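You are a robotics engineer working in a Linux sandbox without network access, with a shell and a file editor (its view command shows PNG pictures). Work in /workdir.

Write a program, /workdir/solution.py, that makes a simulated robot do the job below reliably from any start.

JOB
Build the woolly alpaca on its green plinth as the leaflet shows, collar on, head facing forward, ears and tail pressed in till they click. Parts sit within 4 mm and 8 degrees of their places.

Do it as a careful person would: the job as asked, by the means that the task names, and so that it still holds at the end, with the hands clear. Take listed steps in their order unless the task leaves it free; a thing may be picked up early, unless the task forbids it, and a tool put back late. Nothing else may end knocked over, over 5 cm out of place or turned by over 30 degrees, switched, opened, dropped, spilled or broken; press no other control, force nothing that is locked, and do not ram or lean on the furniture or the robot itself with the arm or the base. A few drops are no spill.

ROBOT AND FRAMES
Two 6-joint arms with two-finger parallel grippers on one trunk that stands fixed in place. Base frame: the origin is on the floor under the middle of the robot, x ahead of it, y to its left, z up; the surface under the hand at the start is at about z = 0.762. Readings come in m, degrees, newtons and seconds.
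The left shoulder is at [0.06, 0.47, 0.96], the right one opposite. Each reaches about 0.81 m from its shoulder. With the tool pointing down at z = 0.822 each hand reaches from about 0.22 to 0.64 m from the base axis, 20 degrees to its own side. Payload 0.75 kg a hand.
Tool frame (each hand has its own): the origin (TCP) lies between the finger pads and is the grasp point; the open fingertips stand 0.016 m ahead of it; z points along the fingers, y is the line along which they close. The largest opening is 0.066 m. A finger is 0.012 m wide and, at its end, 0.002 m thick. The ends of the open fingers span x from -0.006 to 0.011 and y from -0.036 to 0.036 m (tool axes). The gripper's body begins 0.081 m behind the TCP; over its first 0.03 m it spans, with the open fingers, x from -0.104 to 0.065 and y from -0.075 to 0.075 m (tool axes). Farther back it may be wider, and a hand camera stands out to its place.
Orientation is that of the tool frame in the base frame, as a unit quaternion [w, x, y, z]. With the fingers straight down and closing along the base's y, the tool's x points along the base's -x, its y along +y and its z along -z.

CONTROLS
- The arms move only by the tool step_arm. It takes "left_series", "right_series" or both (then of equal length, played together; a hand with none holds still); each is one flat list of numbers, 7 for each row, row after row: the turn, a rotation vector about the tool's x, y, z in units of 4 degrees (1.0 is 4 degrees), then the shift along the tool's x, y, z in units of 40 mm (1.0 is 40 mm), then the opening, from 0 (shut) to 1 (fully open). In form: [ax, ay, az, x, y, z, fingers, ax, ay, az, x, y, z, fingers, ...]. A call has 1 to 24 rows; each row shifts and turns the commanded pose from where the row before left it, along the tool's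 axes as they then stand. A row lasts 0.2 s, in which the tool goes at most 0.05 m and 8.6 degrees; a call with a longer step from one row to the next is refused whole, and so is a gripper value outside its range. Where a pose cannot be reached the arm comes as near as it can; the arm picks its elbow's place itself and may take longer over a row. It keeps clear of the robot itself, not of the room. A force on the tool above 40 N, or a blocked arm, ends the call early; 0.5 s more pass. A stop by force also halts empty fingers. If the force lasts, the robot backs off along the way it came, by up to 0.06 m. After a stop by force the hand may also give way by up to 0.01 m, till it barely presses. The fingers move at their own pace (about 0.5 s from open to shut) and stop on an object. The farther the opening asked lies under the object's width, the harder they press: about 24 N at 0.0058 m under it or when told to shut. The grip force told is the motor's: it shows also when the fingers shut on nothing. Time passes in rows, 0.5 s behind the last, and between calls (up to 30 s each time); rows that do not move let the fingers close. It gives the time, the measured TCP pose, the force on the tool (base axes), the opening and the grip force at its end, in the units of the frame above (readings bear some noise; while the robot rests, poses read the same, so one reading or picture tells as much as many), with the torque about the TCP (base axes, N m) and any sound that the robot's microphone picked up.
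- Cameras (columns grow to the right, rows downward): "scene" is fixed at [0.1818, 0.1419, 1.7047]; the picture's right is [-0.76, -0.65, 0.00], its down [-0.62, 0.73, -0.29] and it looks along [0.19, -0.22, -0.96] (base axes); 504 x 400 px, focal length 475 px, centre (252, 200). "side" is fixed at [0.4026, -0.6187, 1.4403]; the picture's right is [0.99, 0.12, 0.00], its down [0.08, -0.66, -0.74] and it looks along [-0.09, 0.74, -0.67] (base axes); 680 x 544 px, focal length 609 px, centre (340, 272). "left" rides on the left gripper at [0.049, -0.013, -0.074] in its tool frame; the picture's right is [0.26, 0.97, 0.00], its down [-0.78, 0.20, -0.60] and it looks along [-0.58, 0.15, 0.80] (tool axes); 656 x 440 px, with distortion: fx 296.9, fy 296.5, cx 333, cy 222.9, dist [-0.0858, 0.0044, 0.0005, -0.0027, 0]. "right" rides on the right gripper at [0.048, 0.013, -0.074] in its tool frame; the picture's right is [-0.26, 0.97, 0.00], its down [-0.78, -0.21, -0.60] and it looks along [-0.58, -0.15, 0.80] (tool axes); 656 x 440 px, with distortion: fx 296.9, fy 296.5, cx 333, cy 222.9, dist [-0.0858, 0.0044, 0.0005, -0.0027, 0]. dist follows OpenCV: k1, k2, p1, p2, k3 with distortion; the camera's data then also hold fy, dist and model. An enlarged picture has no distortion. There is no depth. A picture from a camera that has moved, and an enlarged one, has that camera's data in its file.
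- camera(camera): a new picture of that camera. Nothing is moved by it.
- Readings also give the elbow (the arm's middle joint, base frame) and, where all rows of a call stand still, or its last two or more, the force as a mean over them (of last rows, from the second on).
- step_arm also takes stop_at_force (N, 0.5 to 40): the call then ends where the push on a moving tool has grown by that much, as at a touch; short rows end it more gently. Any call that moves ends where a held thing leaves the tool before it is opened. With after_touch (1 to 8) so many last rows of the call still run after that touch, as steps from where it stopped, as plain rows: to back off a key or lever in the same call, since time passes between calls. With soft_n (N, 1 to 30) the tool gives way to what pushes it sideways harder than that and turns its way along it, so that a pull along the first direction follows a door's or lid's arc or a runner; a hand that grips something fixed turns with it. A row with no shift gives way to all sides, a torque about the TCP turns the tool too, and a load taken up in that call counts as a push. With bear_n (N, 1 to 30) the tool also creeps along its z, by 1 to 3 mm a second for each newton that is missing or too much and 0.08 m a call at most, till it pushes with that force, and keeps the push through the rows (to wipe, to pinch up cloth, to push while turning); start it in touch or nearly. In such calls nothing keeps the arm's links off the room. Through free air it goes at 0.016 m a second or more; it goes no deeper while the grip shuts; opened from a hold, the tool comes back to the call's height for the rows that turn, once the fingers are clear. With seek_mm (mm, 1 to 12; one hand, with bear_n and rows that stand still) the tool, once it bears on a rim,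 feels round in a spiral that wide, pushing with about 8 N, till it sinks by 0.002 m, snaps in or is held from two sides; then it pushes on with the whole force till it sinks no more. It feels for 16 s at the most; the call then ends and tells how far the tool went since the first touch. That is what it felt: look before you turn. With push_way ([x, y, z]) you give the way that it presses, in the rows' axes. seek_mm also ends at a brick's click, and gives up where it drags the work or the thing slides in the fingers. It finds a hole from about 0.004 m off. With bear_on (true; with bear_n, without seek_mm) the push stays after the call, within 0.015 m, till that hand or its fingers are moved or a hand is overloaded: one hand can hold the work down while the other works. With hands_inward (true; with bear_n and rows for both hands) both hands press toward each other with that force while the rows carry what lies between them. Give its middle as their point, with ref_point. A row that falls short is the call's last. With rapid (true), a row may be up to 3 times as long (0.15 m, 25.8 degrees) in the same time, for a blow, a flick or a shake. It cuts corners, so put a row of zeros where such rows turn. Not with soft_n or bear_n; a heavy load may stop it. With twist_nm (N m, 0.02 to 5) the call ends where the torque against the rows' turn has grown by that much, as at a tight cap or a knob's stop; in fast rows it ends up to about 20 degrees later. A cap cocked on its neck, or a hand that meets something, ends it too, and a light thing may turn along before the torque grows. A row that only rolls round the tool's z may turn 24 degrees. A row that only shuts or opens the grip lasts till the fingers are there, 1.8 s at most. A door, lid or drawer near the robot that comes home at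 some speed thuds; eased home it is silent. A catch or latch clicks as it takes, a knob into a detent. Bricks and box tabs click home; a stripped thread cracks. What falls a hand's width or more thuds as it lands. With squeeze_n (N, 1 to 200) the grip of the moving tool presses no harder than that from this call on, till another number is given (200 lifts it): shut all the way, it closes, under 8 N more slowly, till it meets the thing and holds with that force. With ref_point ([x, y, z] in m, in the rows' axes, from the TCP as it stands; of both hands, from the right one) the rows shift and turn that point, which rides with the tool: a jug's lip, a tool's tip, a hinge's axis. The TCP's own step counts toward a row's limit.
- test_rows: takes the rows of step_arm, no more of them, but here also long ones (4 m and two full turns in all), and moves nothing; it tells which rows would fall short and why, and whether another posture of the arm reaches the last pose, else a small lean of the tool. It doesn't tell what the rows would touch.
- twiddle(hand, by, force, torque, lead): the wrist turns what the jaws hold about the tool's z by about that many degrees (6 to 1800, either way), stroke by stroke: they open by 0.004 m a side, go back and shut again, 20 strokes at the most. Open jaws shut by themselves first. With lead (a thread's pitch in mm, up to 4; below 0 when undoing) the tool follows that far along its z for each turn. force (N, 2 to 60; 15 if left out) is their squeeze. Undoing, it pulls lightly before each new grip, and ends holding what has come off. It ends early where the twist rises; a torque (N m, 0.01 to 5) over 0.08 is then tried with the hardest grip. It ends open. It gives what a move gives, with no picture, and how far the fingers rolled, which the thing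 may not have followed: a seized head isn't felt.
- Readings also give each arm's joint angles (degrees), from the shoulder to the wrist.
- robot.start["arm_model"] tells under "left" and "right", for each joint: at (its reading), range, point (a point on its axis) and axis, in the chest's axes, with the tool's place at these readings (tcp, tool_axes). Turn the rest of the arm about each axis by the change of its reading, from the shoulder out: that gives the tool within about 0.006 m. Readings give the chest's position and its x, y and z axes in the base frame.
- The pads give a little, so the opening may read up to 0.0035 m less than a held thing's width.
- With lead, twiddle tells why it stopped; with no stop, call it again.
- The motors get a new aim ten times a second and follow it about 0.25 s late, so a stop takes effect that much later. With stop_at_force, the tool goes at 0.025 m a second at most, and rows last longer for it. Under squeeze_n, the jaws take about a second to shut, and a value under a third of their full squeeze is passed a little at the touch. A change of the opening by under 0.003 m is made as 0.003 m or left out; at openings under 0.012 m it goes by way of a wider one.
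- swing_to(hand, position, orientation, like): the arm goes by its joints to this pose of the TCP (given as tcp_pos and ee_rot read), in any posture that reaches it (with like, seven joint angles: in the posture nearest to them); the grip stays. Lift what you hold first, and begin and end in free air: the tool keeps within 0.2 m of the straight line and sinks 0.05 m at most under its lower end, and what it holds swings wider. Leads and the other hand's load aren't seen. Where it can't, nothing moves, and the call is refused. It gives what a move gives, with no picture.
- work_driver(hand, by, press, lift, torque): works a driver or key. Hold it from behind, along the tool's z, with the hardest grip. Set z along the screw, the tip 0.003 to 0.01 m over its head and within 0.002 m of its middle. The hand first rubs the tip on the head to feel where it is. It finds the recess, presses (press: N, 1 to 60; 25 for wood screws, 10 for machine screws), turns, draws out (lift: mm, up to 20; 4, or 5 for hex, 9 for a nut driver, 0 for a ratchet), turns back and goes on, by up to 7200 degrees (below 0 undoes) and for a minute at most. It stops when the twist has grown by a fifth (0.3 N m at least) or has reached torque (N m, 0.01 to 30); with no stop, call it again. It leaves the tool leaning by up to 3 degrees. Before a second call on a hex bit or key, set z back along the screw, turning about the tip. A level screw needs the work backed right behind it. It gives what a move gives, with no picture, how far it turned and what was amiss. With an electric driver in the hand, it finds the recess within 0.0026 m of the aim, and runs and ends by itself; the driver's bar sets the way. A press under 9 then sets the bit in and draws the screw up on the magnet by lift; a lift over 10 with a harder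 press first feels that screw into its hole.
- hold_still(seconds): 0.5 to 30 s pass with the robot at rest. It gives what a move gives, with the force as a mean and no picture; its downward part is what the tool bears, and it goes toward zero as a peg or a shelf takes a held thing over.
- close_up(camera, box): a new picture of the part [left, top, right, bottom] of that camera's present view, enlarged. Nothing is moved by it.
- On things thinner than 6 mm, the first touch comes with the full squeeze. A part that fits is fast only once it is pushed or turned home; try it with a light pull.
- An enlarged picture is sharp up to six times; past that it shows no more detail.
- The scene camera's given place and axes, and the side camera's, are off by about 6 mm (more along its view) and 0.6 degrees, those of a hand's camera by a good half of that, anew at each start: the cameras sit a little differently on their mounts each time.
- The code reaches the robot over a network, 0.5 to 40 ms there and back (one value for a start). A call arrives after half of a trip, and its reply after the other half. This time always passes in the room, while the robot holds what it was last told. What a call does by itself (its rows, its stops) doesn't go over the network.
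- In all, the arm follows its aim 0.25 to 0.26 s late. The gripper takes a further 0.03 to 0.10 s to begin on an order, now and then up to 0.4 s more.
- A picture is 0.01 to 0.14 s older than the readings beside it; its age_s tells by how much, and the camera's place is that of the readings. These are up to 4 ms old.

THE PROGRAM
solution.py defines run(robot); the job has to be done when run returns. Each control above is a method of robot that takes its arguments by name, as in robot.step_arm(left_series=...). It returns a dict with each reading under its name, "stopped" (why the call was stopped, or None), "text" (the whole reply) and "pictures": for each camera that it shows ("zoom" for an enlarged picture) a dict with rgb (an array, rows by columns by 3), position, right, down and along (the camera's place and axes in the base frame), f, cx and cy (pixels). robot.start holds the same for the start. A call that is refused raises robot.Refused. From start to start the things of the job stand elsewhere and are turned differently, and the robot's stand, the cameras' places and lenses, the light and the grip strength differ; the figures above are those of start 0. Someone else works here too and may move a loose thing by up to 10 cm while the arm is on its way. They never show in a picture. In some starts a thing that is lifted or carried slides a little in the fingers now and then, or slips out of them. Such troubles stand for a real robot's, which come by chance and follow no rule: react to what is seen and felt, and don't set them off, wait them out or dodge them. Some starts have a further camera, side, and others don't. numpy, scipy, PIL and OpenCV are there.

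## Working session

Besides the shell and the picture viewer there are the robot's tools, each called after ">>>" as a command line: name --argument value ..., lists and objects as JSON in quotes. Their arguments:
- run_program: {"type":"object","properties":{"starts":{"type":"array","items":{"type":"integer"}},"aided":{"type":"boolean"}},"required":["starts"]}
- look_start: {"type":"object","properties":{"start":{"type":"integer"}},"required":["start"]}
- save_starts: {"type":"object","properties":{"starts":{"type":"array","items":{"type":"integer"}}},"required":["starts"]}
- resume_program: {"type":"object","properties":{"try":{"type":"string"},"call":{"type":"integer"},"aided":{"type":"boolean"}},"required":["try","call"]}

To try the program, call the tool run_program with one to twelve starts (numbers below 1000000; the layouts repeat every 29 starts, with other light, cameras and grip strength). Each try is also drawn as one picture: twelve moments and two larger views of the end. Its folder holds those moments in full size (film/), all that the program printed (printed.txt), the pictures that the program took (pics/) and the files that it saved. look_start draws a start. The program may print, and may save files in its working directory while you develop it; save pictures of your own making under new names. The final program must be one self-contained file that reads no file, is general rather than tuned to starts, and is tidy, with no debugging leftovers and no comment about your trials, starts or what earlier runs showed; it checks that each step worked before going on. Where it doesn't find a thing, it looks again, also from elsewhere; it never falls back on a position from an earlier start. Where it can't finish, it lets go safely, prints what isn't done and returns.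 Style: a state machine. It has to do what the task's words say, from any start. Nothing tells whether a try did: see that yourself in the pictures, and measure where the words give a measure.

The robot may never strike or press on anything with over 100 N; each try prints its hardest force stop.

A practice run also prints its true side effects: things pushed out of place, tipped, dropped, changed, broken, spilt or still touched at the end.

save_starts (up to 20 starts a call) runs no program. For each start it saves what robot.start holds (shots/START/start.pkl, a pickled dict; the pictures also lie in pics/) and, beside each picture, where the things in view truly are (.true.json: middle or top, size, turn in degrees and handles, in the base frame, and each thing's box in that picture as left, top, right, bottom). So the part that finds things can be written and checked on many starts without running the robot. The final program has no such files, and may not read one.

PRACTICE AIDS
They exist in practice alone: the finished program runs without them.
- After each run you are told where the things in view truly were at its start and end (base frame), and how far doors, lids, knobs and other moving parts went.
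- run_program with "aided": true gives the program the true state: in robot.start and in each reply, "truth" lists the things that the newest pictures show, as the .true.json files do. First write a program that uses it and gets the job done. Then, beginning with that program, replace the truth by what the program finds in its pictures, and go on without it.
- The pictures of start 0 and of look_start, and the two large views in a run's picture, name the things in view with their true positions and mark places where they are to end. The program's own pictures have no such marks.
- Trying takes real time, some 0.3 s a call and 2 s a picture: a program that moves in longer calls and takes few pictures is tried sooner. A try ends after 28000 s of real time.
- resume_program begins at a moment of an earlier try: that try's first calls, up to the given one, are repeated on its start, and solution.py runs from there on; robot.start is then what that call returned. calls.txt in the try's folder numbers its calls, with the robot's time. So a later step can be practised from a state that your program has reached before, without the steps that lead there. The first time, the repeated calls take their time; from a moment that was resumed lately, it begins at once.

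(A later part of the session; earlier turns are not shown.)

```bash
cd /workdir && cat src/g_senses.py
```

```text
# ----------------------------------------------------------------------------------------------
# The workplace: what stands where, how to look at it, and how to get about in it
# ----------------------------------------------------------------------------------------------

PARKED = np.radians([-11.7, -40.7, 120.0, 0.0, 100.2, -11.7])
FOUND, SURE = 0.5, 0.78
ENLARGED = 4
KIT = ("plinth", "body", "leg rack", "parts rack", "head", "leaflet", "collar", "neck", "tail", "ear", "ear")


def middle(thing):
    return apply(thing.world, (thing.shape.corners.min(0) + thing.shape.corners.max(0)) / 2)


def zoom_box(lens, size, camera, points, most):
    """The part of a camera's picture that holds the points, enlarged at most so many times."""
    pixels, depth = project(lens, camera.world, points)
    size = np.array(size, float)
    pixels = np.clip(pixels[depth > 0.02], 0, size) if (depth > 0.02).any() else np.array([(0, 0), size])
    low, high = pixels.min(0), pixels.max(0)
    half = size / 2 * np.clip(((high - low) / size).max(), 1 / most, 0.999)
    centre = np.clip((low + high) / 2, half + 0.01, size - half - 0.01)
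    return [float(v) for v in (*(centre - half), *(centre + half))]


def ball(centre, radius):
    return centre + radius * np.vstack([np.eye(3), -np.eye(3)])


def jolt(thing):
    """By how much a thing may have been displaced unseen."""
    pivot = thing.local[:3, :3] @ hub(thing)
    if thing.parent is None:
        return rest_doubt(thing, 4)
    if thing.parent.name == "tool":
        return without_spin(thing, spread((3.5, 0.3, 3.5), 14 if thing.name == "tail" else (3, 11, 3), pivot))
    return spread((1, 1, 4), 4)


class Workplace:
    """The things on the table and the two arms, as far as the pictures have shown them."""

    def __init__(self, robot):
        self.robot, self.belief, self.random = robot, Belief(), np.random.default_rng(0)
        self.arms = [Arm(robot, hand, self.belief) for hand in HANDS]
        picture = robot.start["pictures"]["scene"]
        self.lens, self.size = {k: v for k, v in picture.items() if k != "rgb"}, picture["rgb"].shape[1::-1]
        self.overhead = Frame("scene", camera_pose(picture))
        self.belief.restart(self.overhead, spread(9, 0.7))
        self.kit, self.clutter = [Frame(name, shape=SHAPES[name]) for name in KIT], []
        for hole in RACK_HOLES:
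            self.kit.append(Frame("leg", pose(p=np.array(hole) * MM), self.named("leg rack")[0], SHAPES["leg"]))
            self.belief.restart(self.kit[-1], spread((0.3, 0.3, 0.1), 0.6))
        self.lost, self.mirages, self.calibrated, self.upset = set(self.kit), [], set(), False

    @property
    def things(self):
        return [t for t in self.kit if t not in self.lost] + self.clutter

    def named(self, name):
        return [t for t in self.kit if t.name == name]

    def family(self, thing):
        """The thing and all that it carries."""
        return [thing] + [t for t in self.kit if thing in t.chain()[1:]]

    def other(self, arm):
        return self.arms[arm is self.arms[0]]

    def blockers(self):
        return self.things + [limb for arm in self.arms for limb in arm.limbs]

    def obstacles(self, arm):
        return Solids([t for t in self.things if t is not arm.held] + self.other(arm).limbs + [STAND])

    def lose(self, thing):
        thing.hang_on(None)
        self.lost |= set(self.family(thing))

    # Pictures

    def snap(self, arm, points, most=4.0):
        """A picture of the points from the arm's camera."""
        box = zoom_box(arm.lens, arm.size, arm.camera, points, most)
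        picture = self.robot.close_up(camera=arm.hand, box=box)["pictures"]["zoom"]
        arm.read_picture(picture)
        return Shot(picture, arm.camera)

    def survey_shot(self):
        """The whole work area from overhead, pieced together from enlarged pictures of one exposure."""
        whole = self.robot.camera(camera="scene")["pictures"]["scene"]["rgb"]
        tile = np.array(self.size) // ENLARGED
        area = [(x, y, TABLE_Z) for x in np.linspace(*AREA[:, 0], 12) for y in np.linspace(*AREA[:, 1], 16)]
        cells = np.clip(project(self.lens, self.overhead.world, area)[0] // tile, 0, ENLARGED - 1).astype(int)
        rgb = cv2.resize(whole, None, fx=ENLARGED, fy=ENLARGED, interpolation=cv2.INTER_CUBIC)
        for cell in np.unique(cells, axis=0):
            box = [int(v) for v in (*(cell * tile), *((cell + 1) * tile))]
            picture = self.robot.close_up(camera="scene", box=box)["pictures"]["zoom"]
            left, top = cell * self.size
            patch = rgb[top:top + self.size[1], left:left + self.size[0]]
            gain = cv2.blur(patch + np.float32(2), (25, 25)) / cv2.blur(picture["rgb"] + np.float32(2), (25, 25))
            patch[:] = np.clip(picture["rgb"] * gain, 0, 255)
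        return Shot(dict(picture, rgb=rgb, cx=picture["cx"] + left, cy=picture["cy"] + top), self.overhead)

    # Keeping track of known things

    def refit(self, shots, thing, score):
        """Fits the thing afresh from guesses all around, as if it had been jolted; leaves it there if that is better."""
        covariance, family = self.belief.covariance.copy(), [t for t in self.family(thing) if t not in self.lost]
        self.belief.loosen(thing, jolt(thing))
        fit = Fit(self.belief, shots, family, self.blockers(), [thing])
        best = score + 0.05, None
        firm = Solids([t for t in self.things if t.name in FLAT and t not in family and thing.parent is None])
        for k in range(14):
            fit.jump(self.random.multivariate_normal(np.zeros(6), fit.prior * (k > 0), method="eigh"))
            if k % 2 == 0:
                fit.lock_on(40)
            merit = fit.run(6).agreement() - 0.004 * fit.strain()
            if merit > best[0] and firm.distances(bulk_of(thing), MM).min() > -1.5 * MM:
                best = merit, fit.change
            if best[0] > SURE + 0.04:
                break
        if best[1] is None:
            self.belief.covariance = covariance
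            fit.undo()
        else:
            fit.jump(best[1])

    def study(self, shots, targets=()):
        """Corrects the belief by the shots. Gives, for each thing that they show enough of, how well it matched,
        and notes it as an upset if something else has plainly been moved."""
        blockers, scores = self.blockers(), {}
        things = [t for t in self.things if t.name not in ("leaflet", "clutter")
                  and (t.name not in SMALL or t.parent is not None or t in targets)
                  and any(s.shows(apply(t.world, t.shape.cloud(20))).any() for s in shots)]
        for attempt in range(4):
            if not things:
                break
            fit = Fit(self.belief, shots, things, blockers).run()
            scores.update({t: fit.agreement(t) for t in things if fit.seen(t) >= 16})
            self.upset |= any(t.parent is None and t not in targets and fit.seen(t) >= 40 and scores[t] < 0.12
                              for t in things)
            doubtful = [t for t in targets if t in things and scores.get(t, 1) < SURE]
            wrong = [t for t in things if scores.get(t, 1) < FOUND - 0.05]
            if doubtful and attempt == 0:
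                fit.undo()
                for target in doubtful:
                    self.refit(shots, target, scores[target])
            elif wrong:
                fit.undo()
                things = [t for t in things if t not in wrong]
            else:
                fit.keep()
                break
        for part in self.things:
            if part.name in SMALL and part.parent is None:
                if lies_flat(part):
                    yaw, spot = heading(part.world[:3, 2]), apply(part.world, hub(part))
                    part.local = resting(part, *RESTS[part.name][0][:2], yaw, spot)
                part.local = shifted(part.local, max(-raised(part) - 0.7 * MM, 0) * UP)
        return scores

    # Finding lost things

    def try_place(self, shots, search, others, guess, unusual):
        """Fits the searched thing from a guess at its place; gives its score, its evidence and the open fit."""
        thing, family = search.thing, search.family
        thing.local, doubt = guess, 0
        if thing.name in HANDLING:
            rise = lift_clear(thing, Solids([t for t in others if t.name in FLAT]), shots[0].camera.world[:3, 3])
            doubt = 0.2 * np.outer(rise, rise) + spread(0, 6) * rise.any()
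            unusual = unusual and not rise.any()
        self.belief.restart(thing, rest_doubt(thing, 25) + doubt)
        fit = Fit(self.belief, shots, family, others + family).run(4 if thing.name in SMALL else 8)
        edges, tint = (float(v[0, 0]) for v in search.merits(0, Solids(others + family), 200, 3))
        score = tint * (0.6 * fit.agreement() + 0.4 * min(edges / 0.6, 1)) - 0.004 * fit.strain() - 0.1 * unusual
        if thing.name in HANDLING and not is_plausible(thing, [t for t in others if t.name in SHAPES]):
            score = 0.0
        return score, (score - 0.33) * fit.seen(), fit

    def locate(self, shot, thing, rests, least):
        """Searches the shot for a lost thing at rest. If it scores the least, it is taken up with its place."""
        family, last, best = self.family(thing), thing.local, (0.0, 0.0, None)
        others = [t for t in self.blockers() if t not in family]
        if shot.camera is not self.overhead:
            others = [t for t in others if t.name != "clutter"]
        search = Search(shot, family, others)
        mirages = [place for name, place in self.mirages if name == thing.name and shot.camera is self.overhead]
        for guess in search.guesses(rests, 16):
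            if all(norm(apply(guess[0], hub(thing)) - place) > 0.015 for place in mirages):
                score, evidence, fit = self.try_place([shot], search, others, *guess)
                fit.undo()
                best = max(best, (evidence, score, guess), key=lambda option: option[0])
        if best[1] < least:
            thing.local = last
            return best[1]
        self.try_place([shot], search, others, *best[2])[2].keep()
        self.lost -= set(family)
        self.clutter = [t for t in self.clutter if Solids([t]).distances(middle(thing)[None], MM)[0] > 0]
        return best[1]

    def sockets(self, part):
        """The free seats, and for a leg the free holes of its rack, in which the part may stand."""
        places = [step[1:] for step in STEPS if step[0] == part.name] + [("leg rack", RACK_HOLES)] * (part.name == "leg")
        seats = [seat for base, holes in places for seat in seats_on(part.name, self.named(base)[0], holes)]
        return [seat for seat in seats if seat.base not in self.lost and all(
            norm((t.world - seat_pose(seat))[:3, 3]) > 8 * MM for t in self.named(part.name) if t not in self.lost)]

    def locate_in_socket(self, shot, part):
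        """Looks whether a lost part stands in a socket. If it does, it is taken up with its place."""
        family, last = self.family(part), part.local
        for seat in self.sockets(part):
            part.parent, part.local = seat.base, seat.local
            self.belief.restart(part, 0.1 * jolt(part))
            fit = Fit(self.belief, [shot], family, self.blockers() + family).run(3)
            if fit.seen() >= 16 and fit.agreement() - 0.004 * fit.strain() > FOUND + 0.12:
                fit.keep()
                self.lost -= set(family)
                return
            fit.undo()
        part.parent, part.local = None, last

    def find_lost(self, shot):
        """Searches the shot for all that is lost, the large and plain things first."""
        for thing in self.kit:
            if thing.name == "collar" and shot.camera is self.overhead and not self.calibrated:
                self.clutter = find_clutter(shot, [t for t in self.kit if t not in self.lost])
            if thing in self.lost and thing.parent is None and self.calibrated:
                self.locate_in_socket(shot, thing)
            rests = RESTS[thing.name]
            if thing in self.lost and thing.parent is None and thing.name not in SMALL and len(rests) > 1:
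                self.locate(shot, thing, rests[:1], SURE - 0.06)
            if thing in self.lost and thing.parent is None:
                self.locate(shot, thing, rests, FOUND + 0.1 * (thing.name in ("ear", "leg")))

    def take_stock(self, shot):
        """Checks every thing against a wide shot, and searches it for those that are not where they were."""
        for _ in range(2):
            scores = self.study([shot], [t for t in self.things if t.parent is None and t.name in SHAPES])
            held = [arm.held for arm in self.arms]
            gone = [t for t, score in scores.items()
                    if score < (FOUND - 0.05 if t.parent is None else 0.25) and t not in held]
            for thing in gone:
                if not any(carrier in gone for carrier in thing.chain()[1:]):
                    self.lose(thing)
            lost = set(self.lost)
            self.find_lost(shot)
            if all(len(self.family(t)) == 1 for t in lost - self.lost):
                break

    def vantages(self, spot):
        """The views of a spot on the table that a free hand can take: the arm, its readings and its camera's place."""
        solids = Solids(self.things + [STAND])
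        for arm, swing, elevation in itertools.product(self.arms, (0, 35, -35, 70, -70), (75, 55, 35)):
            T = viewing_pose(arm, spot, heading(spot - arm.origin) + swing * DEG, elevation * DEG, 0.24)
            cost, angles = best_posture(arm, T)
            if arm.held is None and cost < 8 and clearance(arm, angles, arm.width, solids) > ROOM - MM:
                yield arm, angles, (T @ arm.camera.local)[:3, 3]

    def sweep(self, wanted):
        """Looks over the table with the hands' cameras till the wanted things are found: first near where they
        were, and where the overhead camera doesn't see."""
        cells = np.array([(x, y, TABLE_Z + 0.007) for x in np.arange(0.2, 0.66, 0.02) for y in np.arange(-0.32, 0.35, 0.02)])
        cells[Solids([t for t in self.things if t.name in FLAT]).distances(cells, MM) < 0, 2] += 0.023
        solids = Solids(self.things)
        cells = cells[solids.distances(cells, MM) > 0]
        near = np.linalg.norm(cells[:, None] - cells, axis=2) < 0.075
        gaps = np.min([np.linalg.norm((cells - middle(t))[:, :2], axis=1) for t in wanted], axis=0)
        chances = (np.exp(-(gaps / 0.1) ** 2) + 0.03) * (1 + 5 * solids.hide(cells, self.overhead.world[:3, 3]))
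        for _ in range(14):
            if self.lost.isdisjoint(wanted):
                return
            k = np.argmax(near @ chances + 8 * chances)
            views = [(near[k] & ~solids.hide(cells, eye, 3 * MM), arm, angles) for arm, angles, eye in self.vantages(cells[k])]
            if views:
                seen, arm, angles = max(views, key=lambda view: view[0] @ chances)
                self.travel(arm, angles)
                shot = self.snap(arm, ball(cells[k], 0.1), 1.8)
                self.study([shot])
                self.find_lost(shot)
                chances[seen] *= 0.12
            chances[near[k]] *= 0.5

    # Getting about

    def travel(self, arm, goal):
        """Takes the arm through free air to the readings, with the other one out of its way."""
        load = None if arm.held is None else apply(arm.held.local, arm.held.shape.cloud(8))
        if clearance(arm, goal, arm.width, Solids(self.other(arm).limbs), tips=False) < 0.012:
            self.park(self.other(arm))
        path, room = find_way(arm, goal, self.obstacles(arm), load)
        if room < 0 and self.park(self.other(arm), insist=False):
            path, room = find_way(arm, goal, self.obstacles(arm), load)
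        if room < -0.012:
            raise Halted("no way through")
        arm.follow(path)

    def park(self, arm, insist=True):
        """Folds an empty arm away, out of the overhead camera's view; tells whether it moved."""
        if arm.held is not None or norm(arm.angles - PARKED) < 8 * DEG:
            return False
        path, room = find_way(arm, PARKED, self.obstacles(arm))
        if room < (-0.012 if insist else 0):
            return False
        arm.follow(path)
        return True

    def view(self, arm, target, views, thing=None):
        """Goes to the first that it can of some views (swing, elevation, roll, distance) of the target, and from
        which nothing hides the thing there; tells whether it did."""
        bearing = heading(target - arm.origin)
        screens = Solids([t for t in self.things if thing not in (None, t) and t.name not in FLAT])
        for swing, elevation, roll, distance in views:
            T = viewing_pose(arm, target, bearing + swing * DEG, elevation * DEG, distance, roll * DEG)
            angles = min(arm.postures(T), key=lambda q: abs(q[3]), default=None)
            if angles is None or screens.hide(ball(target, 0.01), (T @ arm.camera.local)[:3, 3]).any():
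                continue
            if clearance(arm, angles, arm.width, Solids(self.things + [STAND])) > ROOM - MM:
                if clearance(arm, angles, arm.width, self.obstacles(arm)) < ROOM - MM:
                    self.park(self.other(arm))
                if clearance(arm, angles, arm.width, self.obstacles(arm)) > ROOM - MM:
                    self.travel(arm, angles)
                    return True
        return False

    def lock_on(self, arm, shot, things):
        """Fits the things to a wide shot from the arm's camera, however that is rolled; tells whether they match."""
        fit, best = Fit(self.belief, [shot], things, self.blockers()), (0.0, None)
        fit.sample()
        doubt = np.mean([fit.doubt(match) for match in fit.matches] or [0])
        for spin in (0, 2.5, -2.5, 5, -5, 7.5, -7.5, 10, -10) if doubt > 3 else (0,):
            fit.undo()
            arm.linkage.displace(arm.linkage.errors, np.radians([0, 0, 0, 0, 0, spin]))
            if doubt > 3:
                fit.resume().lock_on(min(3.5 * doubt, 75))
            best = max(best, (fit.run(6).agreement(), fit.change), key=lambda pair: pair[0])
            if best[0] > SURE:
                break
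        if best[0] < FOUND + 0.1:
            fit.undo()
            return False
        fit.jump(best[1])
        fit.run(3).keep()
        return True

    def calibrate(self, arm):
        """Looks at the kit from several postures, which shows how the arm and its camera truly sit."""
        kit, good = [t for t in self.things if t.name not in SMALL + ("leaflet", "clutter")], 0
        centre = np.mean([middle(t) for t in kit if t.name in ("plinth", "body", "leg rack", "parts rack", "head")], 0)
        for view in ((0, 62, 0, 0.34), (12, 72, 65, 0.30), (-25, 42, 20, 0.29), (10, 50, -30, 0.27),
                     (-10, 76, -85, 0.29), (0, 70, -10, 0.26), (-12, 55, 45, 0.33), (5, 58, -55, 0.33)):
            if good < 6 and self.view(arm, centre, [view]):
                picture = self.robot.camera(camera=arm.hand)["pictures"][arm.hand]
                arm.read_picture(picture)
                good += self.lock_on(arm, Shot(picture, arm.camera), kit)
        if good >= 3:
            self.calibrated.add(arm)
        self.park(arm)

    def watch(self, eye, arm, postures, points):
        """Posts the idle arm where it sees the points from the side, clear of the other arm's postures."""
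        focus, now, scenes = points.mean(0), arm.angles, []
        for angles in postures:
            arm.set_angles(angles)
            scenes.append(Solids([t for t in self.things if t is not arm.held] + arm.limbs + [STAND]))
        rival = heading(focus - arm.camera.world[:3, 3])
        arm.set_angles(now)
        scenes.append(self.obstacles(eye))
        best = math.inf, None
        for swing, elevation, distance in itertools.product(range(-60, 61, 20), (15, 28, 42), (0.22, 0.28)):
            T = viewing_pose(eye, focus, heading(focus - eye.origin) + swing * DEG, elevation * DEG, distance)
            cost, angles = best_posture(eye, T)
            if cost < 6:
                camera = (T @ eye.camera.local)[:3, 3]
                cost = (0.3 * cost + 3 * scenes[-2].hide(points, camera).mean() + 5 * (distance - 0.22)
                        + abs(math.cos(heading(focus - camera) - rival)) + abs(elevation - 28) / 60
                        + 0.3 * norm(angles - eye.angles))
                if cost < best[0] and min(clearance(eye, angles, eye.width, s) for s in scenes) > 0.025:
                    best = cost, angles
        if best[1] is None:
            self.park(eye)
        elif norm(best[1] - eye.angles) > 4 * DEG:
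            self.travel(eye, best[1])
        return best[1] is not None

    def free_spots(self, part, count=7):
        """Roomy places on the table, amid the kit, to set a part down at; each with a cost."""
        others = [t for t in self.things if t is not part]
        hull = cv2.convexHull(np.float32([middle(t)[:2] for t in self.things if t.name in HANDLING or t.name in FLAT]))
        spots = np.array([(x, y, TABLE_Z + 0.008) for x in np.arange(0.27, 0.56, 0.01)
                          for y in np.arange(max(hull[:, 0, 1].min(), -0.22), 0.25, 0.01)])
        radius = np.linalg.norm(part.shape.corners - hub(part), axis=1).max()
        rooms = Solids(others + [STAND]).distances(spots, radius + 0.05) - radius
        outside = np.array([max(-cv2.pointPolygonTest(hull, tuple(s[:2]), True), 0) for s in spots])
        plinth = np.linalg.norm(spots - middle(self.named("plinth")[0]), axis=1)
        costs, found = (0.05 - rooms) * 60 + 25 * outside + 3 * plinth, []
        for k in np.argsort(costs):
            if len(found) < count and rooms[k] > 0.004 and all(norm(spots[k] - s) > 0.07 for _, s in found):
                found.append((costs[k], spots[k]))
        return found
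```

```bash
cd /workdir && cat src/e_plan.py src/c_parts.py
```

```text
# ----------------------------------------------------------------------------------------------
# Planning: grasps, ways through the air, and places to watch from
# ----------------------------------------------------------------------------------------------

STAND = Frame("stand", shape=Shape().boxes((700, 60, 172, -620, 620), (838, 60, 172, -620, 620)))
ROOM = 0.03
TIP_CORNERS = np.array([(x, y, 16.0) for x in (-1.5, 8.7) for y in (-1, 1)]) * MM
FOLDED = np.radians([(-35, -43, 0, 0, 0, 0), (0, 0, 124, 0, 0, 0)])
TILTS = np.arange(-105, 106, 7.5) * DEG

Hold = namedtuple("Hold", "pose grip width")
Grasp = namedtuple("Grasp", "arm hold opening angles hover")
Setting = namedtuple("Setting", "seat turn opening angles hover")
TABLE = Frame("table")


@lru_cache(maxsize=64)
def hand_points(palm, opening):
    """Points on a hand (tool frame), and the room that each wants around it."""
    parts = [(palm.cloud(15), 7 * MM)]
    for side, (tip, root) in FINGER_SHAPES.items():
        offset = np.array([0, side * opening / 2, 0])
        parts += [(tip.cloud(4.5) + offset, 0.0), (root.cloud(10) + offset, 2.5 * MM)]
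    return np.vstack([p for p, _ in parts]), np.concatenate([np.full(len(p), room) for p, room in parts])


def clearance(arm, angles, opening, solids, load=None, tips=True):
    """The room left around the arm at these readings; load is points of a held part in the tool frame."""
    points, wanted = hand_points(arm.tool.shape, round(opening, 3))
    if load is not None:
        points, wanted = np.vstack([points, load]), np.concatenate([wanted, np.zeros(len(load))])
    _, fore, tool, _ = arm.linkage.links(angles + arm.linkage.errors)
    forearm = apply(arm.shoulder.local @ fore, FOREARM_SHAPE.cloud(35))
    points = np.vstack([apply(arm.shoulder.local @ tool @ arm.tool.local, points), forearm])
    wanted = np.concatenate([wanted, np.full(len(forearm), 10 * MM)])
    height = points[:, 2] - TABLE_Z - wanted
    if not tips:
        height = height[wanted > 0]
    return min((solids.distances(points, ROOM + 10 * MM) - wanted).min(), height.min(), ROOM)


def posture_cost(angles):
    """Grows toward the stretched arm, the straight wrist and the far-rolled forearm."""
    _, _, elbow, roll, pitch, spin = np.abs(angles) / DEG
    if elbow < 23 or pitch < 9 or spin > 168:
        return math.inf
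    return (max(50 - elbow, 0) / 20) ** 2 + (max(28 - pitch, 0) / 13) ** 2 + (roll / 75) ** 2 + 0.3 * (spin / 180) ** 2


def best_posture(arm, T):
    return min(((posture_cost(q), q) for q in arm.postures(T)), key=lambda pair: pair[0], default=(math.inf, None))


def crowding(room):
    return math.inf if room < 0.6 * MM else 3 * max(1 - room / (7 * MM), 0) ** 2


def way_out(arm, T, angles, opening, solids, least, load=None, way=UP):
    """The least room on the straight way out from T, and the readings where the hand is well clear."""
    room, hover = ROOM, None
    for rise in np.arange(0, least + 0.065, 0.011):
        angles = arm.posture_near(shifted(T, rise * way), angles)
        if angles is None or angles[2] < 17 * DEG:
            break
        here = clearance(arm, angles, opening, solids, load if rise >= least else None, tips=rise > 0)
        room = min(room, here)
        if room < 0.6 * MM:
            break
        if rise >= least:
            hover = angles
            if here > 14 * MM:
                break
    return (room, hover) if hover is not None else (0.0, None)


def seat_pose(seat, turn=0.0):
    return seat.base.world @ seat.local @ pose(rot_z(turn))


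def lowest_tip(T, width):
    """How high above the table the lower of the fingertips is, opened around something that wide."""
    return apply(T, TIP_CORNERS * (1, (width / 2 + 5), 1))[:, 2].min() - TABLE_Z


def make_hold(place, R, grip, width, depth, least=2.0):
    """The hold, with the tool turned by R, of a part that is at the place; None if the table keeps the fingertips
    from reaching the least depth."""
    grip, downward = np.array(grip) * MM, -(place[:3, :3] @ R)[2, 2]
    spare = lowest_tip(place @ pose(R, grip - R @ FINGERTIP), width) - 1.5 * MM
    depth = min(depth * MM, spare / max(downward, 0.05))
    if depth < least * MM or downward < -0.1:
        return None
    return Hold(pose(R, grip - R @ (FINGERTIP - (0.12 * depth, 0, depth))), grip, width)


def tilt_cost(handling, tilt):
    return ((abs(tilt) / DEG - handling.tilt) / 30) ** 2 + min(max(-tilt / (20 * DEG), 0), 1.5)


def usual_holds(part):
    """The holds in which a part is set into the alpaca: cost, a key for those that are alike there, and hold."""
    handling, upward = HANDLING[part.name], part.world[2, :3]
    spins = [(k * 2 * math.pi / handling.spins, 0.0) for k in range(handling.spins)]
    if handling.spins > 4 and abs(upward[2]) < 0.8:
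        spins = [(heading(upward) + side + lean * DEG, (lean / 12) ** 2)
                 for side in (0, math.pi) for lean in (0, 10, -10, 20, -20, 30, -30)]
    for (spin, lean_cost), tilt in itertools.product(spins, TILTS):
        hold = make_hold(part.world, rot_z(spin) @ rot_y(-tilt) @ DOWN, handling.grip, handling.width, handling.depth)
        if hold:
            yield tilt_cost(handling, tilt) + lean_cost, (tilt, spin * (handling.turns <= 4)), hold


def moving_holds(part):
    """The holds in which a part can be moved about on the table, likewise."""
    R = part.world[:3, :3]
    found = [(0.3 * cost + max(1 + (R @ hold.pose[:3, 2])[2], 0), hold) for cost, _, hold in usual_holds(part)]
    level = rot_z(heading(R[2]) * (part.name in ROUND + ("neck",) and abs(R[2, 2]) < 0.98))
    for (grip, width, line), side in itertools.product(OTHER_PINCHES.get(part.name, ()), (1, -1)):
        closing, depth = side * level @ line, HANDLING[part.name].depth
        down = unit((R[2] @ closing) * closing - R[2])
        for tilt in np.arange(-48, 49, 6) * DEG if abs(R[2] @ closing) < 0.3 else ():
            turned = np.c_[cross(closing, down), closing, down] @ rot_y(tilt)
            hold = make_hold(part.world, turned, level @ grip, width, depth, 0.5)
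            found.append((2.5 + tilt ** 2 + 1.5 * closing[2] ** 2, hold))
    return [(cost, key, hold) for key, (cost, hold) in enumerate(found) if hold]


def righting_rolls(part):
    """For a body or head that has rolled over: how it is stood on an edge, to fall a quarter turn toward upright."""
    upward = part.world[2, :3]
    if part.name not in ("body", "head") or abs(upward[1]) < 0.7 and upward[2] > -0.7:
        return []
    return [125, -125] if upward[2] <= -0.7 else [math.copysign(35, upward[1])]


def toppled(part):
    """The rest into which a part falls that stands on an edge."""
    T, corners = part.world, apply(part.world, part.shape.corners)
    roll, edge = math.atan2(T[2, 1], T[2, 2]), corners[np.argmin(corners[:, 2])]
    fall = wrap(roll, math.pi / 2)
    spot = edge + rot_exp(-fall * T[:3, 0]) @ (apply(T, hub(part)) - edge)
    return resting(part, (roll - fall) / DEG, 0, heading(T[:3, 0]), spot)


class Planner:
    """Weighs the ways to take one part and set it into a seat, among things that stand still."""

    def __init__(self, part, things, arms):
        self.part, self.handling, self.arms = part, HANDLING[part.name], arms
        self.held = any(arm.held is part for arm in arms)
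        self.others, self.grasps = [t for t in things if t is not part], {}
        self.around, self.all = Solids(self.others + [STAND]), Solids(self.others + [STAND, part])

    def try_grasp(self, arm, hold, angles):
        best, T = (math.inf, None), self.part.world @ hold.pose
        for gap in (11, 7, 4.5, 2.5):
            opening, floor = min((hold.width + 2 * gap) * MM, FULL_OPENING), crowding(gap * MM) + 0.02 * (11 - gap)
            if floor >= best[0]:
                break
            room, hover = way_out(arm, T, angles, opening, self.all, 0.03)
            if max(crowding(room), floor) < best[0]:
                best = max(crowding(room), floor), Grasp(arm, hold, opening, angles, hover)
        return best

    def tool_for(self, hold, seat, turn):
        """Where the tool lets go of the part; one that has shifted in the fingers may be let go a little high."""
        return shifted(seat_pose(seat, turn) @ hold.pose, self.held * (6 if seat.base is TABLE else 2.5) * MM * UP)

    def try_setting(self, arm, hold, seat, turn, angles):
        best, T = (math.inf, None), self.tool_for(hold, seat, turn)
        load = apply(inverse(hold.pose), self.part.shape.cloud(6))
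        least = 0.02 if seat.base is TABLE else (self.handling.travel + 8) * MM
        for gap in (5, 2.5):
            opening = min((hold.width + 2 * gap) * MM, FULL_OPENING)
            room, hover = way_out(arm, T, angles, opening, self.around, least, load)
            if seat.name == "edge":
                room = min(room, way_out(arm, T, angles, opening, self.around, 0.04, way=-T[:3, 2])[0])
            cost = crowding(room) + 0.15 * (5 - gap)
            if cost < best[0]:
                best = cost, Setting(seat, turn, opening, angles, hover)
            if room > 5 * MM:
                break
        return best

    def turns(self, arm, hold, seats):
        """The reachable ways to have the part in a seat, with their postures' costs."""
        found = []
        for seat, turn in itertools.product(seats, np.arange(self.handling.turns) * 2 * math.pi / self.handling.turns):
            T = self.tool_for(hold, seat, turn)
            cost, angles = best_posture(arm, T)
            spare = lowest_tip(T, hold.width) if cost < 8 else 0
            if spare > 0:
                found.append((cost + self.held * max(2 - spare / (3.5 * MM), 0), seat, turn, angles))
        return sorted(found, key=lambda option: option[0])

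    def setting(self, arm, hold, seats, limit=math.inf):
        """The cost and the best setting of the part held so."""
        best = limit, None
        for cost, seat, turn, angles in self.turns(arm, hold, seats):
            if cost >= best[0]:
                break
            extra, setting = self.try_setting(arm, hold, seat, turn, angles)
            if cost + extra < best[0]:
                best = cost + extra, setting
        return best

    def reachable(self, holds):
        """The holds that an arm reaches, cheapest first."""
        found = []
        for (wish, key, hold), arm in itertools.product(holds, self.arms):
            cost, angles = best_posture(arm, self.part.world @ hold.pose)
            if cost < 8:
                found.append((0.6 * cost + wish, arm, key, hold, angles))
        return sorted(found, key=lambda option: option[0])

    def plan(self, holds, seats, limit):
        """The cost, grasp and setting of the best way; the last two are None if none is under the limit."""
        best, least = (limit, None, None), {}
        for cost, arm, key, hold, angles in holds:
            if cost + least.get((arm, key), 0) >= best[0]:
                continue
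            if (arm, id(hold)) not in self.grasps:
                self.grasps[arm, id(hold)] = self.try_grasp(arm, hold, angles)
            extra, grasp = self.grasps[arm, id(hold)]
            if cost + extra + least.get((arm, key), 0) < best[0]:
                least[arm, key], setting = self.setting(arm, hold, seats, best[0] - cost - extra)
                if setting:
                    best = cost + extra + least[arm, key], grasp, setting
        return best

    def direct(self, seats, limit=12.0):
        self.grasps = {}
        return self.plan(self.reachable(usual_holds(self.part)), seats, limit)

    def easiest(self, limit):
        """The cost of the easiest way to lift the part, or the limit."""
        for cost, arm, _, hold, angles in self.reachable(moving_holds(self.part)):
            if cost < limit:
                limit = min(limit, cost + self.try_grasp(arm, hold, angles)[0])
        return limit

    def suitable(self, seats):
        """The holds that suit a seat wherever the part lies now: cost, arm and hold."""
        found, handling = [], self.handling
        for arm, tilt in itertools.product(self.arms, TILTS[::2]):
            for spin in (0, math.pi):
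                hold = make_hold(pose(p=2 * UP), rot_z(spin) @ rot_y(-tilt) @ DOWN, *handling[:2], handling.depth)
                if hold and (spin == 0 or handling.turns == 1):
                    cost = tilt_cost(handling, tilt)
                    cost += self.setting(arm, hold, seats, 8 - cost)[0]
                if hold and cost < 7.99:
                    found.append((cost, arm, hold))
        return found

    def put_down(self, arm, hold, spots):
        """A setting on the table for the part as it is held, in its usual rest if that can be."""
        for roll, pitch, _ in RESTS[self.part.name]:
            seats = [Seat("table", TABLE, resting(self.part, roll, pitch, yaw * DEG, spot))
                     for _, spot in spots for yaw in range(0, 360, 30)]
            for k in range(0, len(seats), 12):
                setting = self.setting(arm, hold, seats[k:k + 12], 8)[1]
                if setting:
                    return setting
        return None

    def onward(self, place, suitable):
        """The cost of taking the part on from the place in one of the suitable holds."""
        planner = Planner(Frame(self.part.name, place, shape=self.part.shape), self.others, self.arms)
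        ways, best = [], math.inf
        for wish, arm, hold in suitable:
            lowered = make_hold(place, hold.pose[:3, :3], *self.handling[:2], self.handling.depth)
            if lowered and (place @ hold.pose)[2, 2] < -0.65:
                cost, angles = best_posture(arm, place @ lowered.pose)
                ways.append((wish + 0.6 * cost, arm, lowered, angles))
        for cost, arm, hold, angles in sorted(ways, key=lambda way: way[0])[:6]:
            if cost < min(best, 8):
                best = min(best, cost + planner.try_grasp(arm, hold, angles)[0])
        return best

    def detour(self, seats, spots, later=None):
        """The best way to set the part down at one of the spots, so that it can go on to a seat from there:
        now, or among the things that a later planner knows."""
        later = later or self
        suitable, stops = later.suitable(seats), []
        for (spot_cost, spot), yaw in itertools.product(spots, np.arange(0, 360, 15) * DEG):
            place = resting(self.part, *RESTS[self.part.name][0][:2], yaw, spot)
            cost = spot_cost + (later.onward(place, suitable) if seats else 0)
            edges = [Seat("edge", TABLE, resting(self.part, roll, 0, yaw, spot)) for roll in righting_rolls(self.part)]
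            stops += [(min(cost, spot_cost + 4), seat) for seat in edges] or [(cost, Seat("table", TABLE, place))]
        self.grasps = {}
        holds, best = self.reachable(moving_holds(self.part)), (16.0, None, None)
        for onward, seat in sorted(stops, key=lambda pair: pair[0])[:300 if righting_rolls(self.part) else 60]:
            if 1.5 * onward < best[0] - 0.7:
                cost, grasp, setting = self.plan(holds, [seat], best[0] - 0.7 - 1.5 * onward)
                best = (cost + 1.5 * onward, grasp, setting) if grasp else best
        return best


def way_room(arm, path, solids, load):
    """By how much the path has more room than it should: 2 cm, or less where it nears a tight end."""
    dense = np.vstack([np.linspace(a, b, 2 + int(np.abs((b - a) * (1, 1, 1, 0.4, 0.5, 0.25)).max() / (2.5 * DEG)))
                       for a, b in zip(path, path[1:])])
    places = np.array([arm.pose_at(q)[:3, 3] for q in dense])
    gone = np.concatenate([[0], np.cumsum(np.linalg.norm(np.diff(places, axis=0), axis=1))])
    first, last = (clearance(arm, q, arm.width, solids, load) for q in (path[0], path[-1]))
    wanted = np.minimum(np.minimum(first + 0.12 * gone, last + 0.12 * (gone[-1] - gone)) - 2.5 * MM, 0.02)
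    worst = ROOM
    for angles, need in zip(dense, wanted):
        worst = min(worst, clearance(arm, angles, arm.width, solids, load) - need)
        if worst < -0.025:
            break
    return worst


def find_way(arm, goal, solids, load=None):
    """A path of readings to the goal, over things if need be, and its spare room."""
    start, middle = arm.angles, (arm.angles + goal) / 2
    paths = [[goal]]
    for shoulder, elbow, waist in ((-5, 2, 0), (-11, 7, 0), (-18, 15, 0), (-16, 4, 0), (-28, 26, 0), (-28, 12, 0),
                                   (-30, 30, -15), (-42, 38, -8), (-50, 36, -20)):
        lift = np.radians([waist, shoulder, elbow, 0, 0, 0])
        vias = ([middle], [0.8 * start + 0.2 * goal], [0.2 * start + 0.8 * goal], [start, goal])
        paths += [[np.clip(q + lift, np.minimum(q, FOLDED[0]), np.maximum(q, FOLDED[1])) for q in via] + [goal]
                  for via in vias]
    best = None, -math.inf
    for path in paths:
        room = way_room(arm, [start] + path, solids, load)
        if room > best[1]:
            best = path, room
        if room >= 0:
            break
    return best


def viewing_pose(arm, target, bearing, elevation, distance, roll=0.0):
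    """The tool's pose that has the target in the clear part of its camera's picture, seen along the bearing."""
    sight = rot_z(bearing) @ rot_y(elevation) @ np.array([1.0, 0, 0])
    frame = rot_z(bearing) @ rot_y(elevation - math.pi / 2) @ DOWN @ rot_z(roll)
    mount = arm.camera.local
    R = frame @ rot_between(mount[:3, :3] @ unit((0, -0.36, 1)), UP)
    return pose(R, target - distance * sight - R @ mount[:3, 3])


# ----------------------------------------------------------------------------------------------
# The kit. Each part's origin lies on the face that it sits on, z up, x toward the alpaca's nose.
# ----------------------------------------------------------------------------------------------

LEG_HOLES = [(x, y, 22.0) for x in (40.0, -40.0) for y in (13.0, -13.0)]
RACK_HOLES = [(x, y, 24.0) for x in (24.0, -24.0) for y in (27.0, -27.0)]
EAR_HOLES = [(-5.0, y, 32.0) for y in (9.5, -9.5)]
NECK_HOLE, TAIL_HOLE = (40.0, 0.0, 44.0), (-46.0, 0.0, 44.0)
LEG_LENGTH, NECK_LENGTH = 55.0, 56.0

# The leaflet's steps: the part, what it goes onto, and where.
STEPS = [("leg", "plinth", LEG_HOLES), ("body", "plinth", [(0, 0, 22 + LEG_LENGTH)]), ("tail", "body", [TAIL_HOLE]),
         ("neck", "body", [NECK_HOLE]), ("collar", "body", [NECK_HOLE]), ("head", "neck", [(0, 0, NECK_LENGTH)]),
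         ("ear", "head", EAR_HOLES)]
Seat = namedtuple("Seat", "name base local")


def seats_on(name, base, holes):
    """The seats for a kind of part. The body fits its legs either way round."""
    return [Seat(name, base, pose(rot_z(turn), np.array(hole) * MM))
            for hole in holes for turn in ((0, math.pi) if name == "body" else (0,))]


def slab(half_x, half_y, radius, height):
    return Shape().solid([(z, half_x - 0.25, half_y - 0.25, radius) for z in (0.25, height - 0.25)], creases=(1,))


def plinth_shape():
    shape = slab(75, 42, 13.8, 22)
    for place in LEG_HOLES:
        shape.hole(*place, 4.1, 0.9)
    return shape.paint(GREEN, [(x, y, 22) for x in (-64, 0, 64) for y in (-32, 0, 32)])


def parts_rack_shape():
    shape = slab(45, 50, 4.2, 24)
    for place, half in zip(RACK_HOLES, (3.3, 2.9, 6.4, 2.9)):
        shape.hole(*place, half, 1.1, square=half > 6)
    return shape


def leg_shape():
    return (Shape().solid([(-15, 2.4), (-13, 4), (0, 4)], unseen=(2,))
            .solid([(0, 7.25), (11, 7.25)], creases=(1,))
            .solid([(11, 6.85), (LEG_LENGTH, 6.85)], creases=(1,), unseen=(0,))
            .solid([(LEG_LENGTH, 4), (63.5, 4), (65.5, 2.4)], unseen=(0,))
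            .paint(WOOD, circle(6.9, 25, 4) + circle(6.9, 45, 4)))


def body_shape():
    shape, band = Shape(), pose(rot_y(math.pi / 2), (0, 0, 22))
    for x, y, _ in LEG_HOLES:
        shape.hole(x, y, 0, 4.1, 0.9, below=True)
    return (shape.solid([(z, 59.8, 21.7, 11) for z in (0.3, 43.8)], creases=(1,), unseen=(0,), tolerance=0.2)
            .solid([(z, 62, 23.9, 12.5) for z in (1.5, 40.5)], cue=HUE_EDGE, tolerance=0.7)
            .solid([(x, 24.2, 25.2, 4) for x in (-27.5, 17.5)], band, cue=HUE_EDGE, tolerance=0.7)
            .hole(*NECK_HOLE, 6.15, 0.9, square=True).hole(*TAIL_HOLE, 3.05, 0.9)
            .paint(WHITE, [(x, y, z) for x in (-20, 10) for y, z in ((0, 46.5), (25.5, 22), (-25.5, 22), (0, -2.5))])
            .paint(WOOD, [(x, y, z) for x in (-36, 26) for y in (-12, 12) for z in (0, 44)]))


def neck_shape():
    return (Shape().solid([(z, 5.8, 5.8, 0) for z in (-14, 0)], unseen=(1,), tolerance=0.15)
            .solid([(0, 11), (NECK_LENGTH, 11)], creases=(1,))
            .solid([(3, 12.05), (54, 12.05)], cue=HUE_EDGE, tolerance=0.5)
            .solid([(z, 5.8, 5.8, 0) for z in (NECK_LENGTH, 68)], creases=(1,), tolerance=0.15)
            .paint(WHITE, circle(12.2, 28)).paint(WOOD, [(0, 0, 68.2), (0, 0, -14.2)]))


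def head_shape():
    skull = [(z, 18 - d, 17 - d, 6.8 - d) for z, d in ((0, 0.6), (1.5, 0), (30.3, 0), (31.7, 0.5))]
    muzzle = [(z, 10.5 - d, 10 - d, 5.2 - d) for z, d in ((0, 2.5), (1, 1), (3.5, 0), (16, 0), (18.5, 1), (19.5, 2.5))]
    shape = Shape().solid(skull, creases=(3,), tolerance=0.3).solid(muzzle, pose(p=(26.5, 0, 0)), tolerance=0.4)
    for place in EAR_HOLES:
        shape.hole(*place, 2.55, 0.8)
    shape.hole(0, 0, 0, 6.15, 0.9, square=True, below=True)
    return shape.paint(WHITE, circle(6, 32, 2) + circle(12, 32, 2) + circle(12, 0, 4) + circle(18, 22, 4)[1:])


def ear_shape():
    return (Shape().solid([(-10, 1.7), (-9.2, 2.45), (0, 2.45)], unseen=(2,))
            .solid([(0, 4.5), (6, 5.95), (12, 6.2), (18, 5.5), (24, 4), (30, 1)], creases=(0,))
            .paint(WOOD, circle(6, 6, 5) + circle(5.6, 18, 5)))


def tail_shape():
    pompom = [(15.4 - 12.3 * math.cos(a), 12.3 * math.sin(a)) for a in np.linspace(0.15, math.pi - 0.15, 10)]
    return (Shape().solid([(-12, 2.2), (-11.2, 2.95), (0, 2.95)], unseen=(2,))
            .solid([(0, 5.2), (5, 5.2)], creases=(0,), unseen=(1,))
            .solid(pompom, cue=HUE_EDGE, tolerance=0.9)
            .paint(WHITE, circle(12.4, 15.4) + circle(8.8, 24.2, 5) + circle(8.8, 6.6, 5)))


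def collar_shape():
    shape = Shape().solid([(0, 17.2), (1.3, 18.4), (9.7, 18.4), (11, 17.2)], cue=HUE_EDGE, tolerance=0.3)
    rim = ring_points([(10.6, 12.8)], 8, None)[0]
    top = np.broadcast_to(UP, rim.shape)
    shape.add_edges(rim, np.roll(rim, -1, axis=0), top, top, True, ANY_EDGE, 0.4)
    shape.pieces = []
    for k in range(6):
        shape.block([(z, 2.2, 8, 0) for z in (0.5, 10.5)], pose(rot_z(k * math.pi / 3)) @ pose(p=(14.2, 0, 0)))
    return shape.paint(RED, circle(15, 11))


def leaflet_shape():
    """The leaning sheet; its origin is the middle of its front foot, x away from the reader."""
    shape = Shape()
    for low in np.arange(-210, 210, 105):
        shape.boxes((0, 0, 193, low, low + 105), (265, 149, 155, low, low + 105))
    rim = np.array([(34, 210, 60), (0, 210, 0), (0, -210, 0), (34, -210, 60)]) * MM
    face = np.broadcast_to(unit((-265, 0, 150)), (3, 3))
    shape.add_edges(rim[:-1], rim[1:], face, face, True, ANY_EDGE, 0.8)
    along = np.linspace(-200, 200, 9)
    return shape.paint(WHITE, [(4, y, 8) for y in along]).paint(WOOD, [(-9, y, 0) for y in along])


SHAPES = {"plinth": plinth_shape(), "leg rack": slab(45, 50, 4.2, 24), "parts rack": parts_rack_shape(),
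          "leg": leg_shape(), "body": body_shape(), "neck": neck_shape(), "head": head_shape(),
          "ear": ear_shape(), "tail": tail_shape(), "collar": collar_shape(), "leaflet": leaflet_shape()}


def hub(thing):
    """The point, in its own frame, that a thing is best told by and turned about."""
    return np.array(HANDLING[thing.name].grip) * MM if thing.name in HANDLING else np.zeros(3)


def resting(thing, roll, pitch, yaw, spot):
    """The thing's pose when it rests on the table with its hub over the spot."""
    R = rot_z(yaw) @ rot_y(pitch * DEG) @ rot_x(roll * DEG)
    return pose(R, (*(spot[:2] - (R @ hub(thing))[:2]), TABLE_Z - (thing.shape.corners @ R[2]).min()))


# How each thing can rest on the table, the usual way first: rolled about x and pitched about y by these degrees,
# and alike again after a turn of so many.
RESTS = {
    "leaflet": [(0, 0, 360)], "plinth": [(0, 0, 180)], "parts rack": [(0, 0, 360)], "leg rack": [(0, 0, 180)],
    "body": [(0, 0, 360), (90, 0, 360), (-90, 0, 360), (180, 0, 360)],
    "head": [(0, 0, 360), (90, 0, 360), (-90, 0, 360), (180, 0, 360), (0, -90, 360)],
    "collar": [(0, 0, 1)], "neck": [(0, 0, 90), (0, 90, 360)], "leg": [(0, 90, 360)],
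    "tail": [(0, 69, 360), (0, 105, 360), (0, 20, 360)], "ear": [(0, 90, 360), (0, 70, 360), (0, 110, 360)],
}

# How each part is handled (millimetres and degrees).
#   grip, width: where the fingers take it, and how wide it is there; spins: from how many sides they can;
#   depth: how far the fingertips reach past the grip; tilt: the best angle of the fingers to its axis;
#   turns: in how many ways it fits its seat; travel: how far it slides into its seat;
#   mouth: how far above its seat it has to be lined up; entry: the point that leads;
#   wriggle: how far it may be turned to and fro where it sticks.
Handling = namedtuple("Handling", "grip width spins depth tilt turns travel mouth entry wriggle")
HANDLING = {
    "leg": Handling((0, 0, 40), 13.7, 24, 11, 45, 24, 15, 15, (0, 0, -15), 5),
    "body": Handling((0, 0, 31), 50.5, 2, 10, 15, 1, 10.5, 10.5, (0, 0, 0), 1),
    "tail": Handling((0, 0, 15), 24.6, 24, 9, 55, 24, 12, 12, (0, 0, -12), 4),
    "neck": Handling((0, 0, 36), 24.1, 24, 11, 45, 4, 14, 14, (0, 0, -14), 9),
    "collar": Handling((0, 0, 8), 38.0, 24, 8, 25, 24, 68, 60, (0, 0, 0), 6),
    "head": Handling((2, 0, 19), 34.0, 2, 9, 25, 1, 12, 12, (0, 0, 0), 7),
    "ear": Handling((0, 0, 13), 12.4, 24, 6, 65, 24, 10, 10, (0, 0, -10), 4),
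}

# Further ways to pinch a part, good enough to move it: the middle, the width and the line of closing.
# A round part that lies is taken with its x pointing up.
OTHER_PINCHES = {
    "ear": [((0, 0, z), width, (0, 1, 0)) for z, width in ((11, 12.4), (4, 12.0), (21, 11.0))]
    + [((0, y, 10), 40.0, rot_x(a * DEG) @ UP) for y, a in ((0, 0), (3, 0), (-3, 0), (2, 9), (2, -9), (-2, 9), (-2, -9))],
    "tail": [((0, 0, 15), 24.6, rot_z(a * DEG) @ rot_y(b * DEG) @ UP)
             for a in range(0, 360, 20) for b in (38, 48, 60, 75)] + [((0, 0, 15), 24.6, (0, 1, 0))],
    "leg": [((0, 0, 28), 13.7, (0, 1, 0))],
    "neck": [((0, 0, 28), 24.1, (0, 1, 0))],
    "head": [((9.5, 0, 11), 55.0, (1, 0, 0)), ((0, 0, 3), 34.0, (0, 1, 0))] + [((0, y, 16), 32.0, UP) for y in (13, -13)],
    "body": [((-5, 0, 7), 50.5, (0, 1, 0))] + [((-5, y, 22), 48.5, UP) for y in (18, -18)],
}
```

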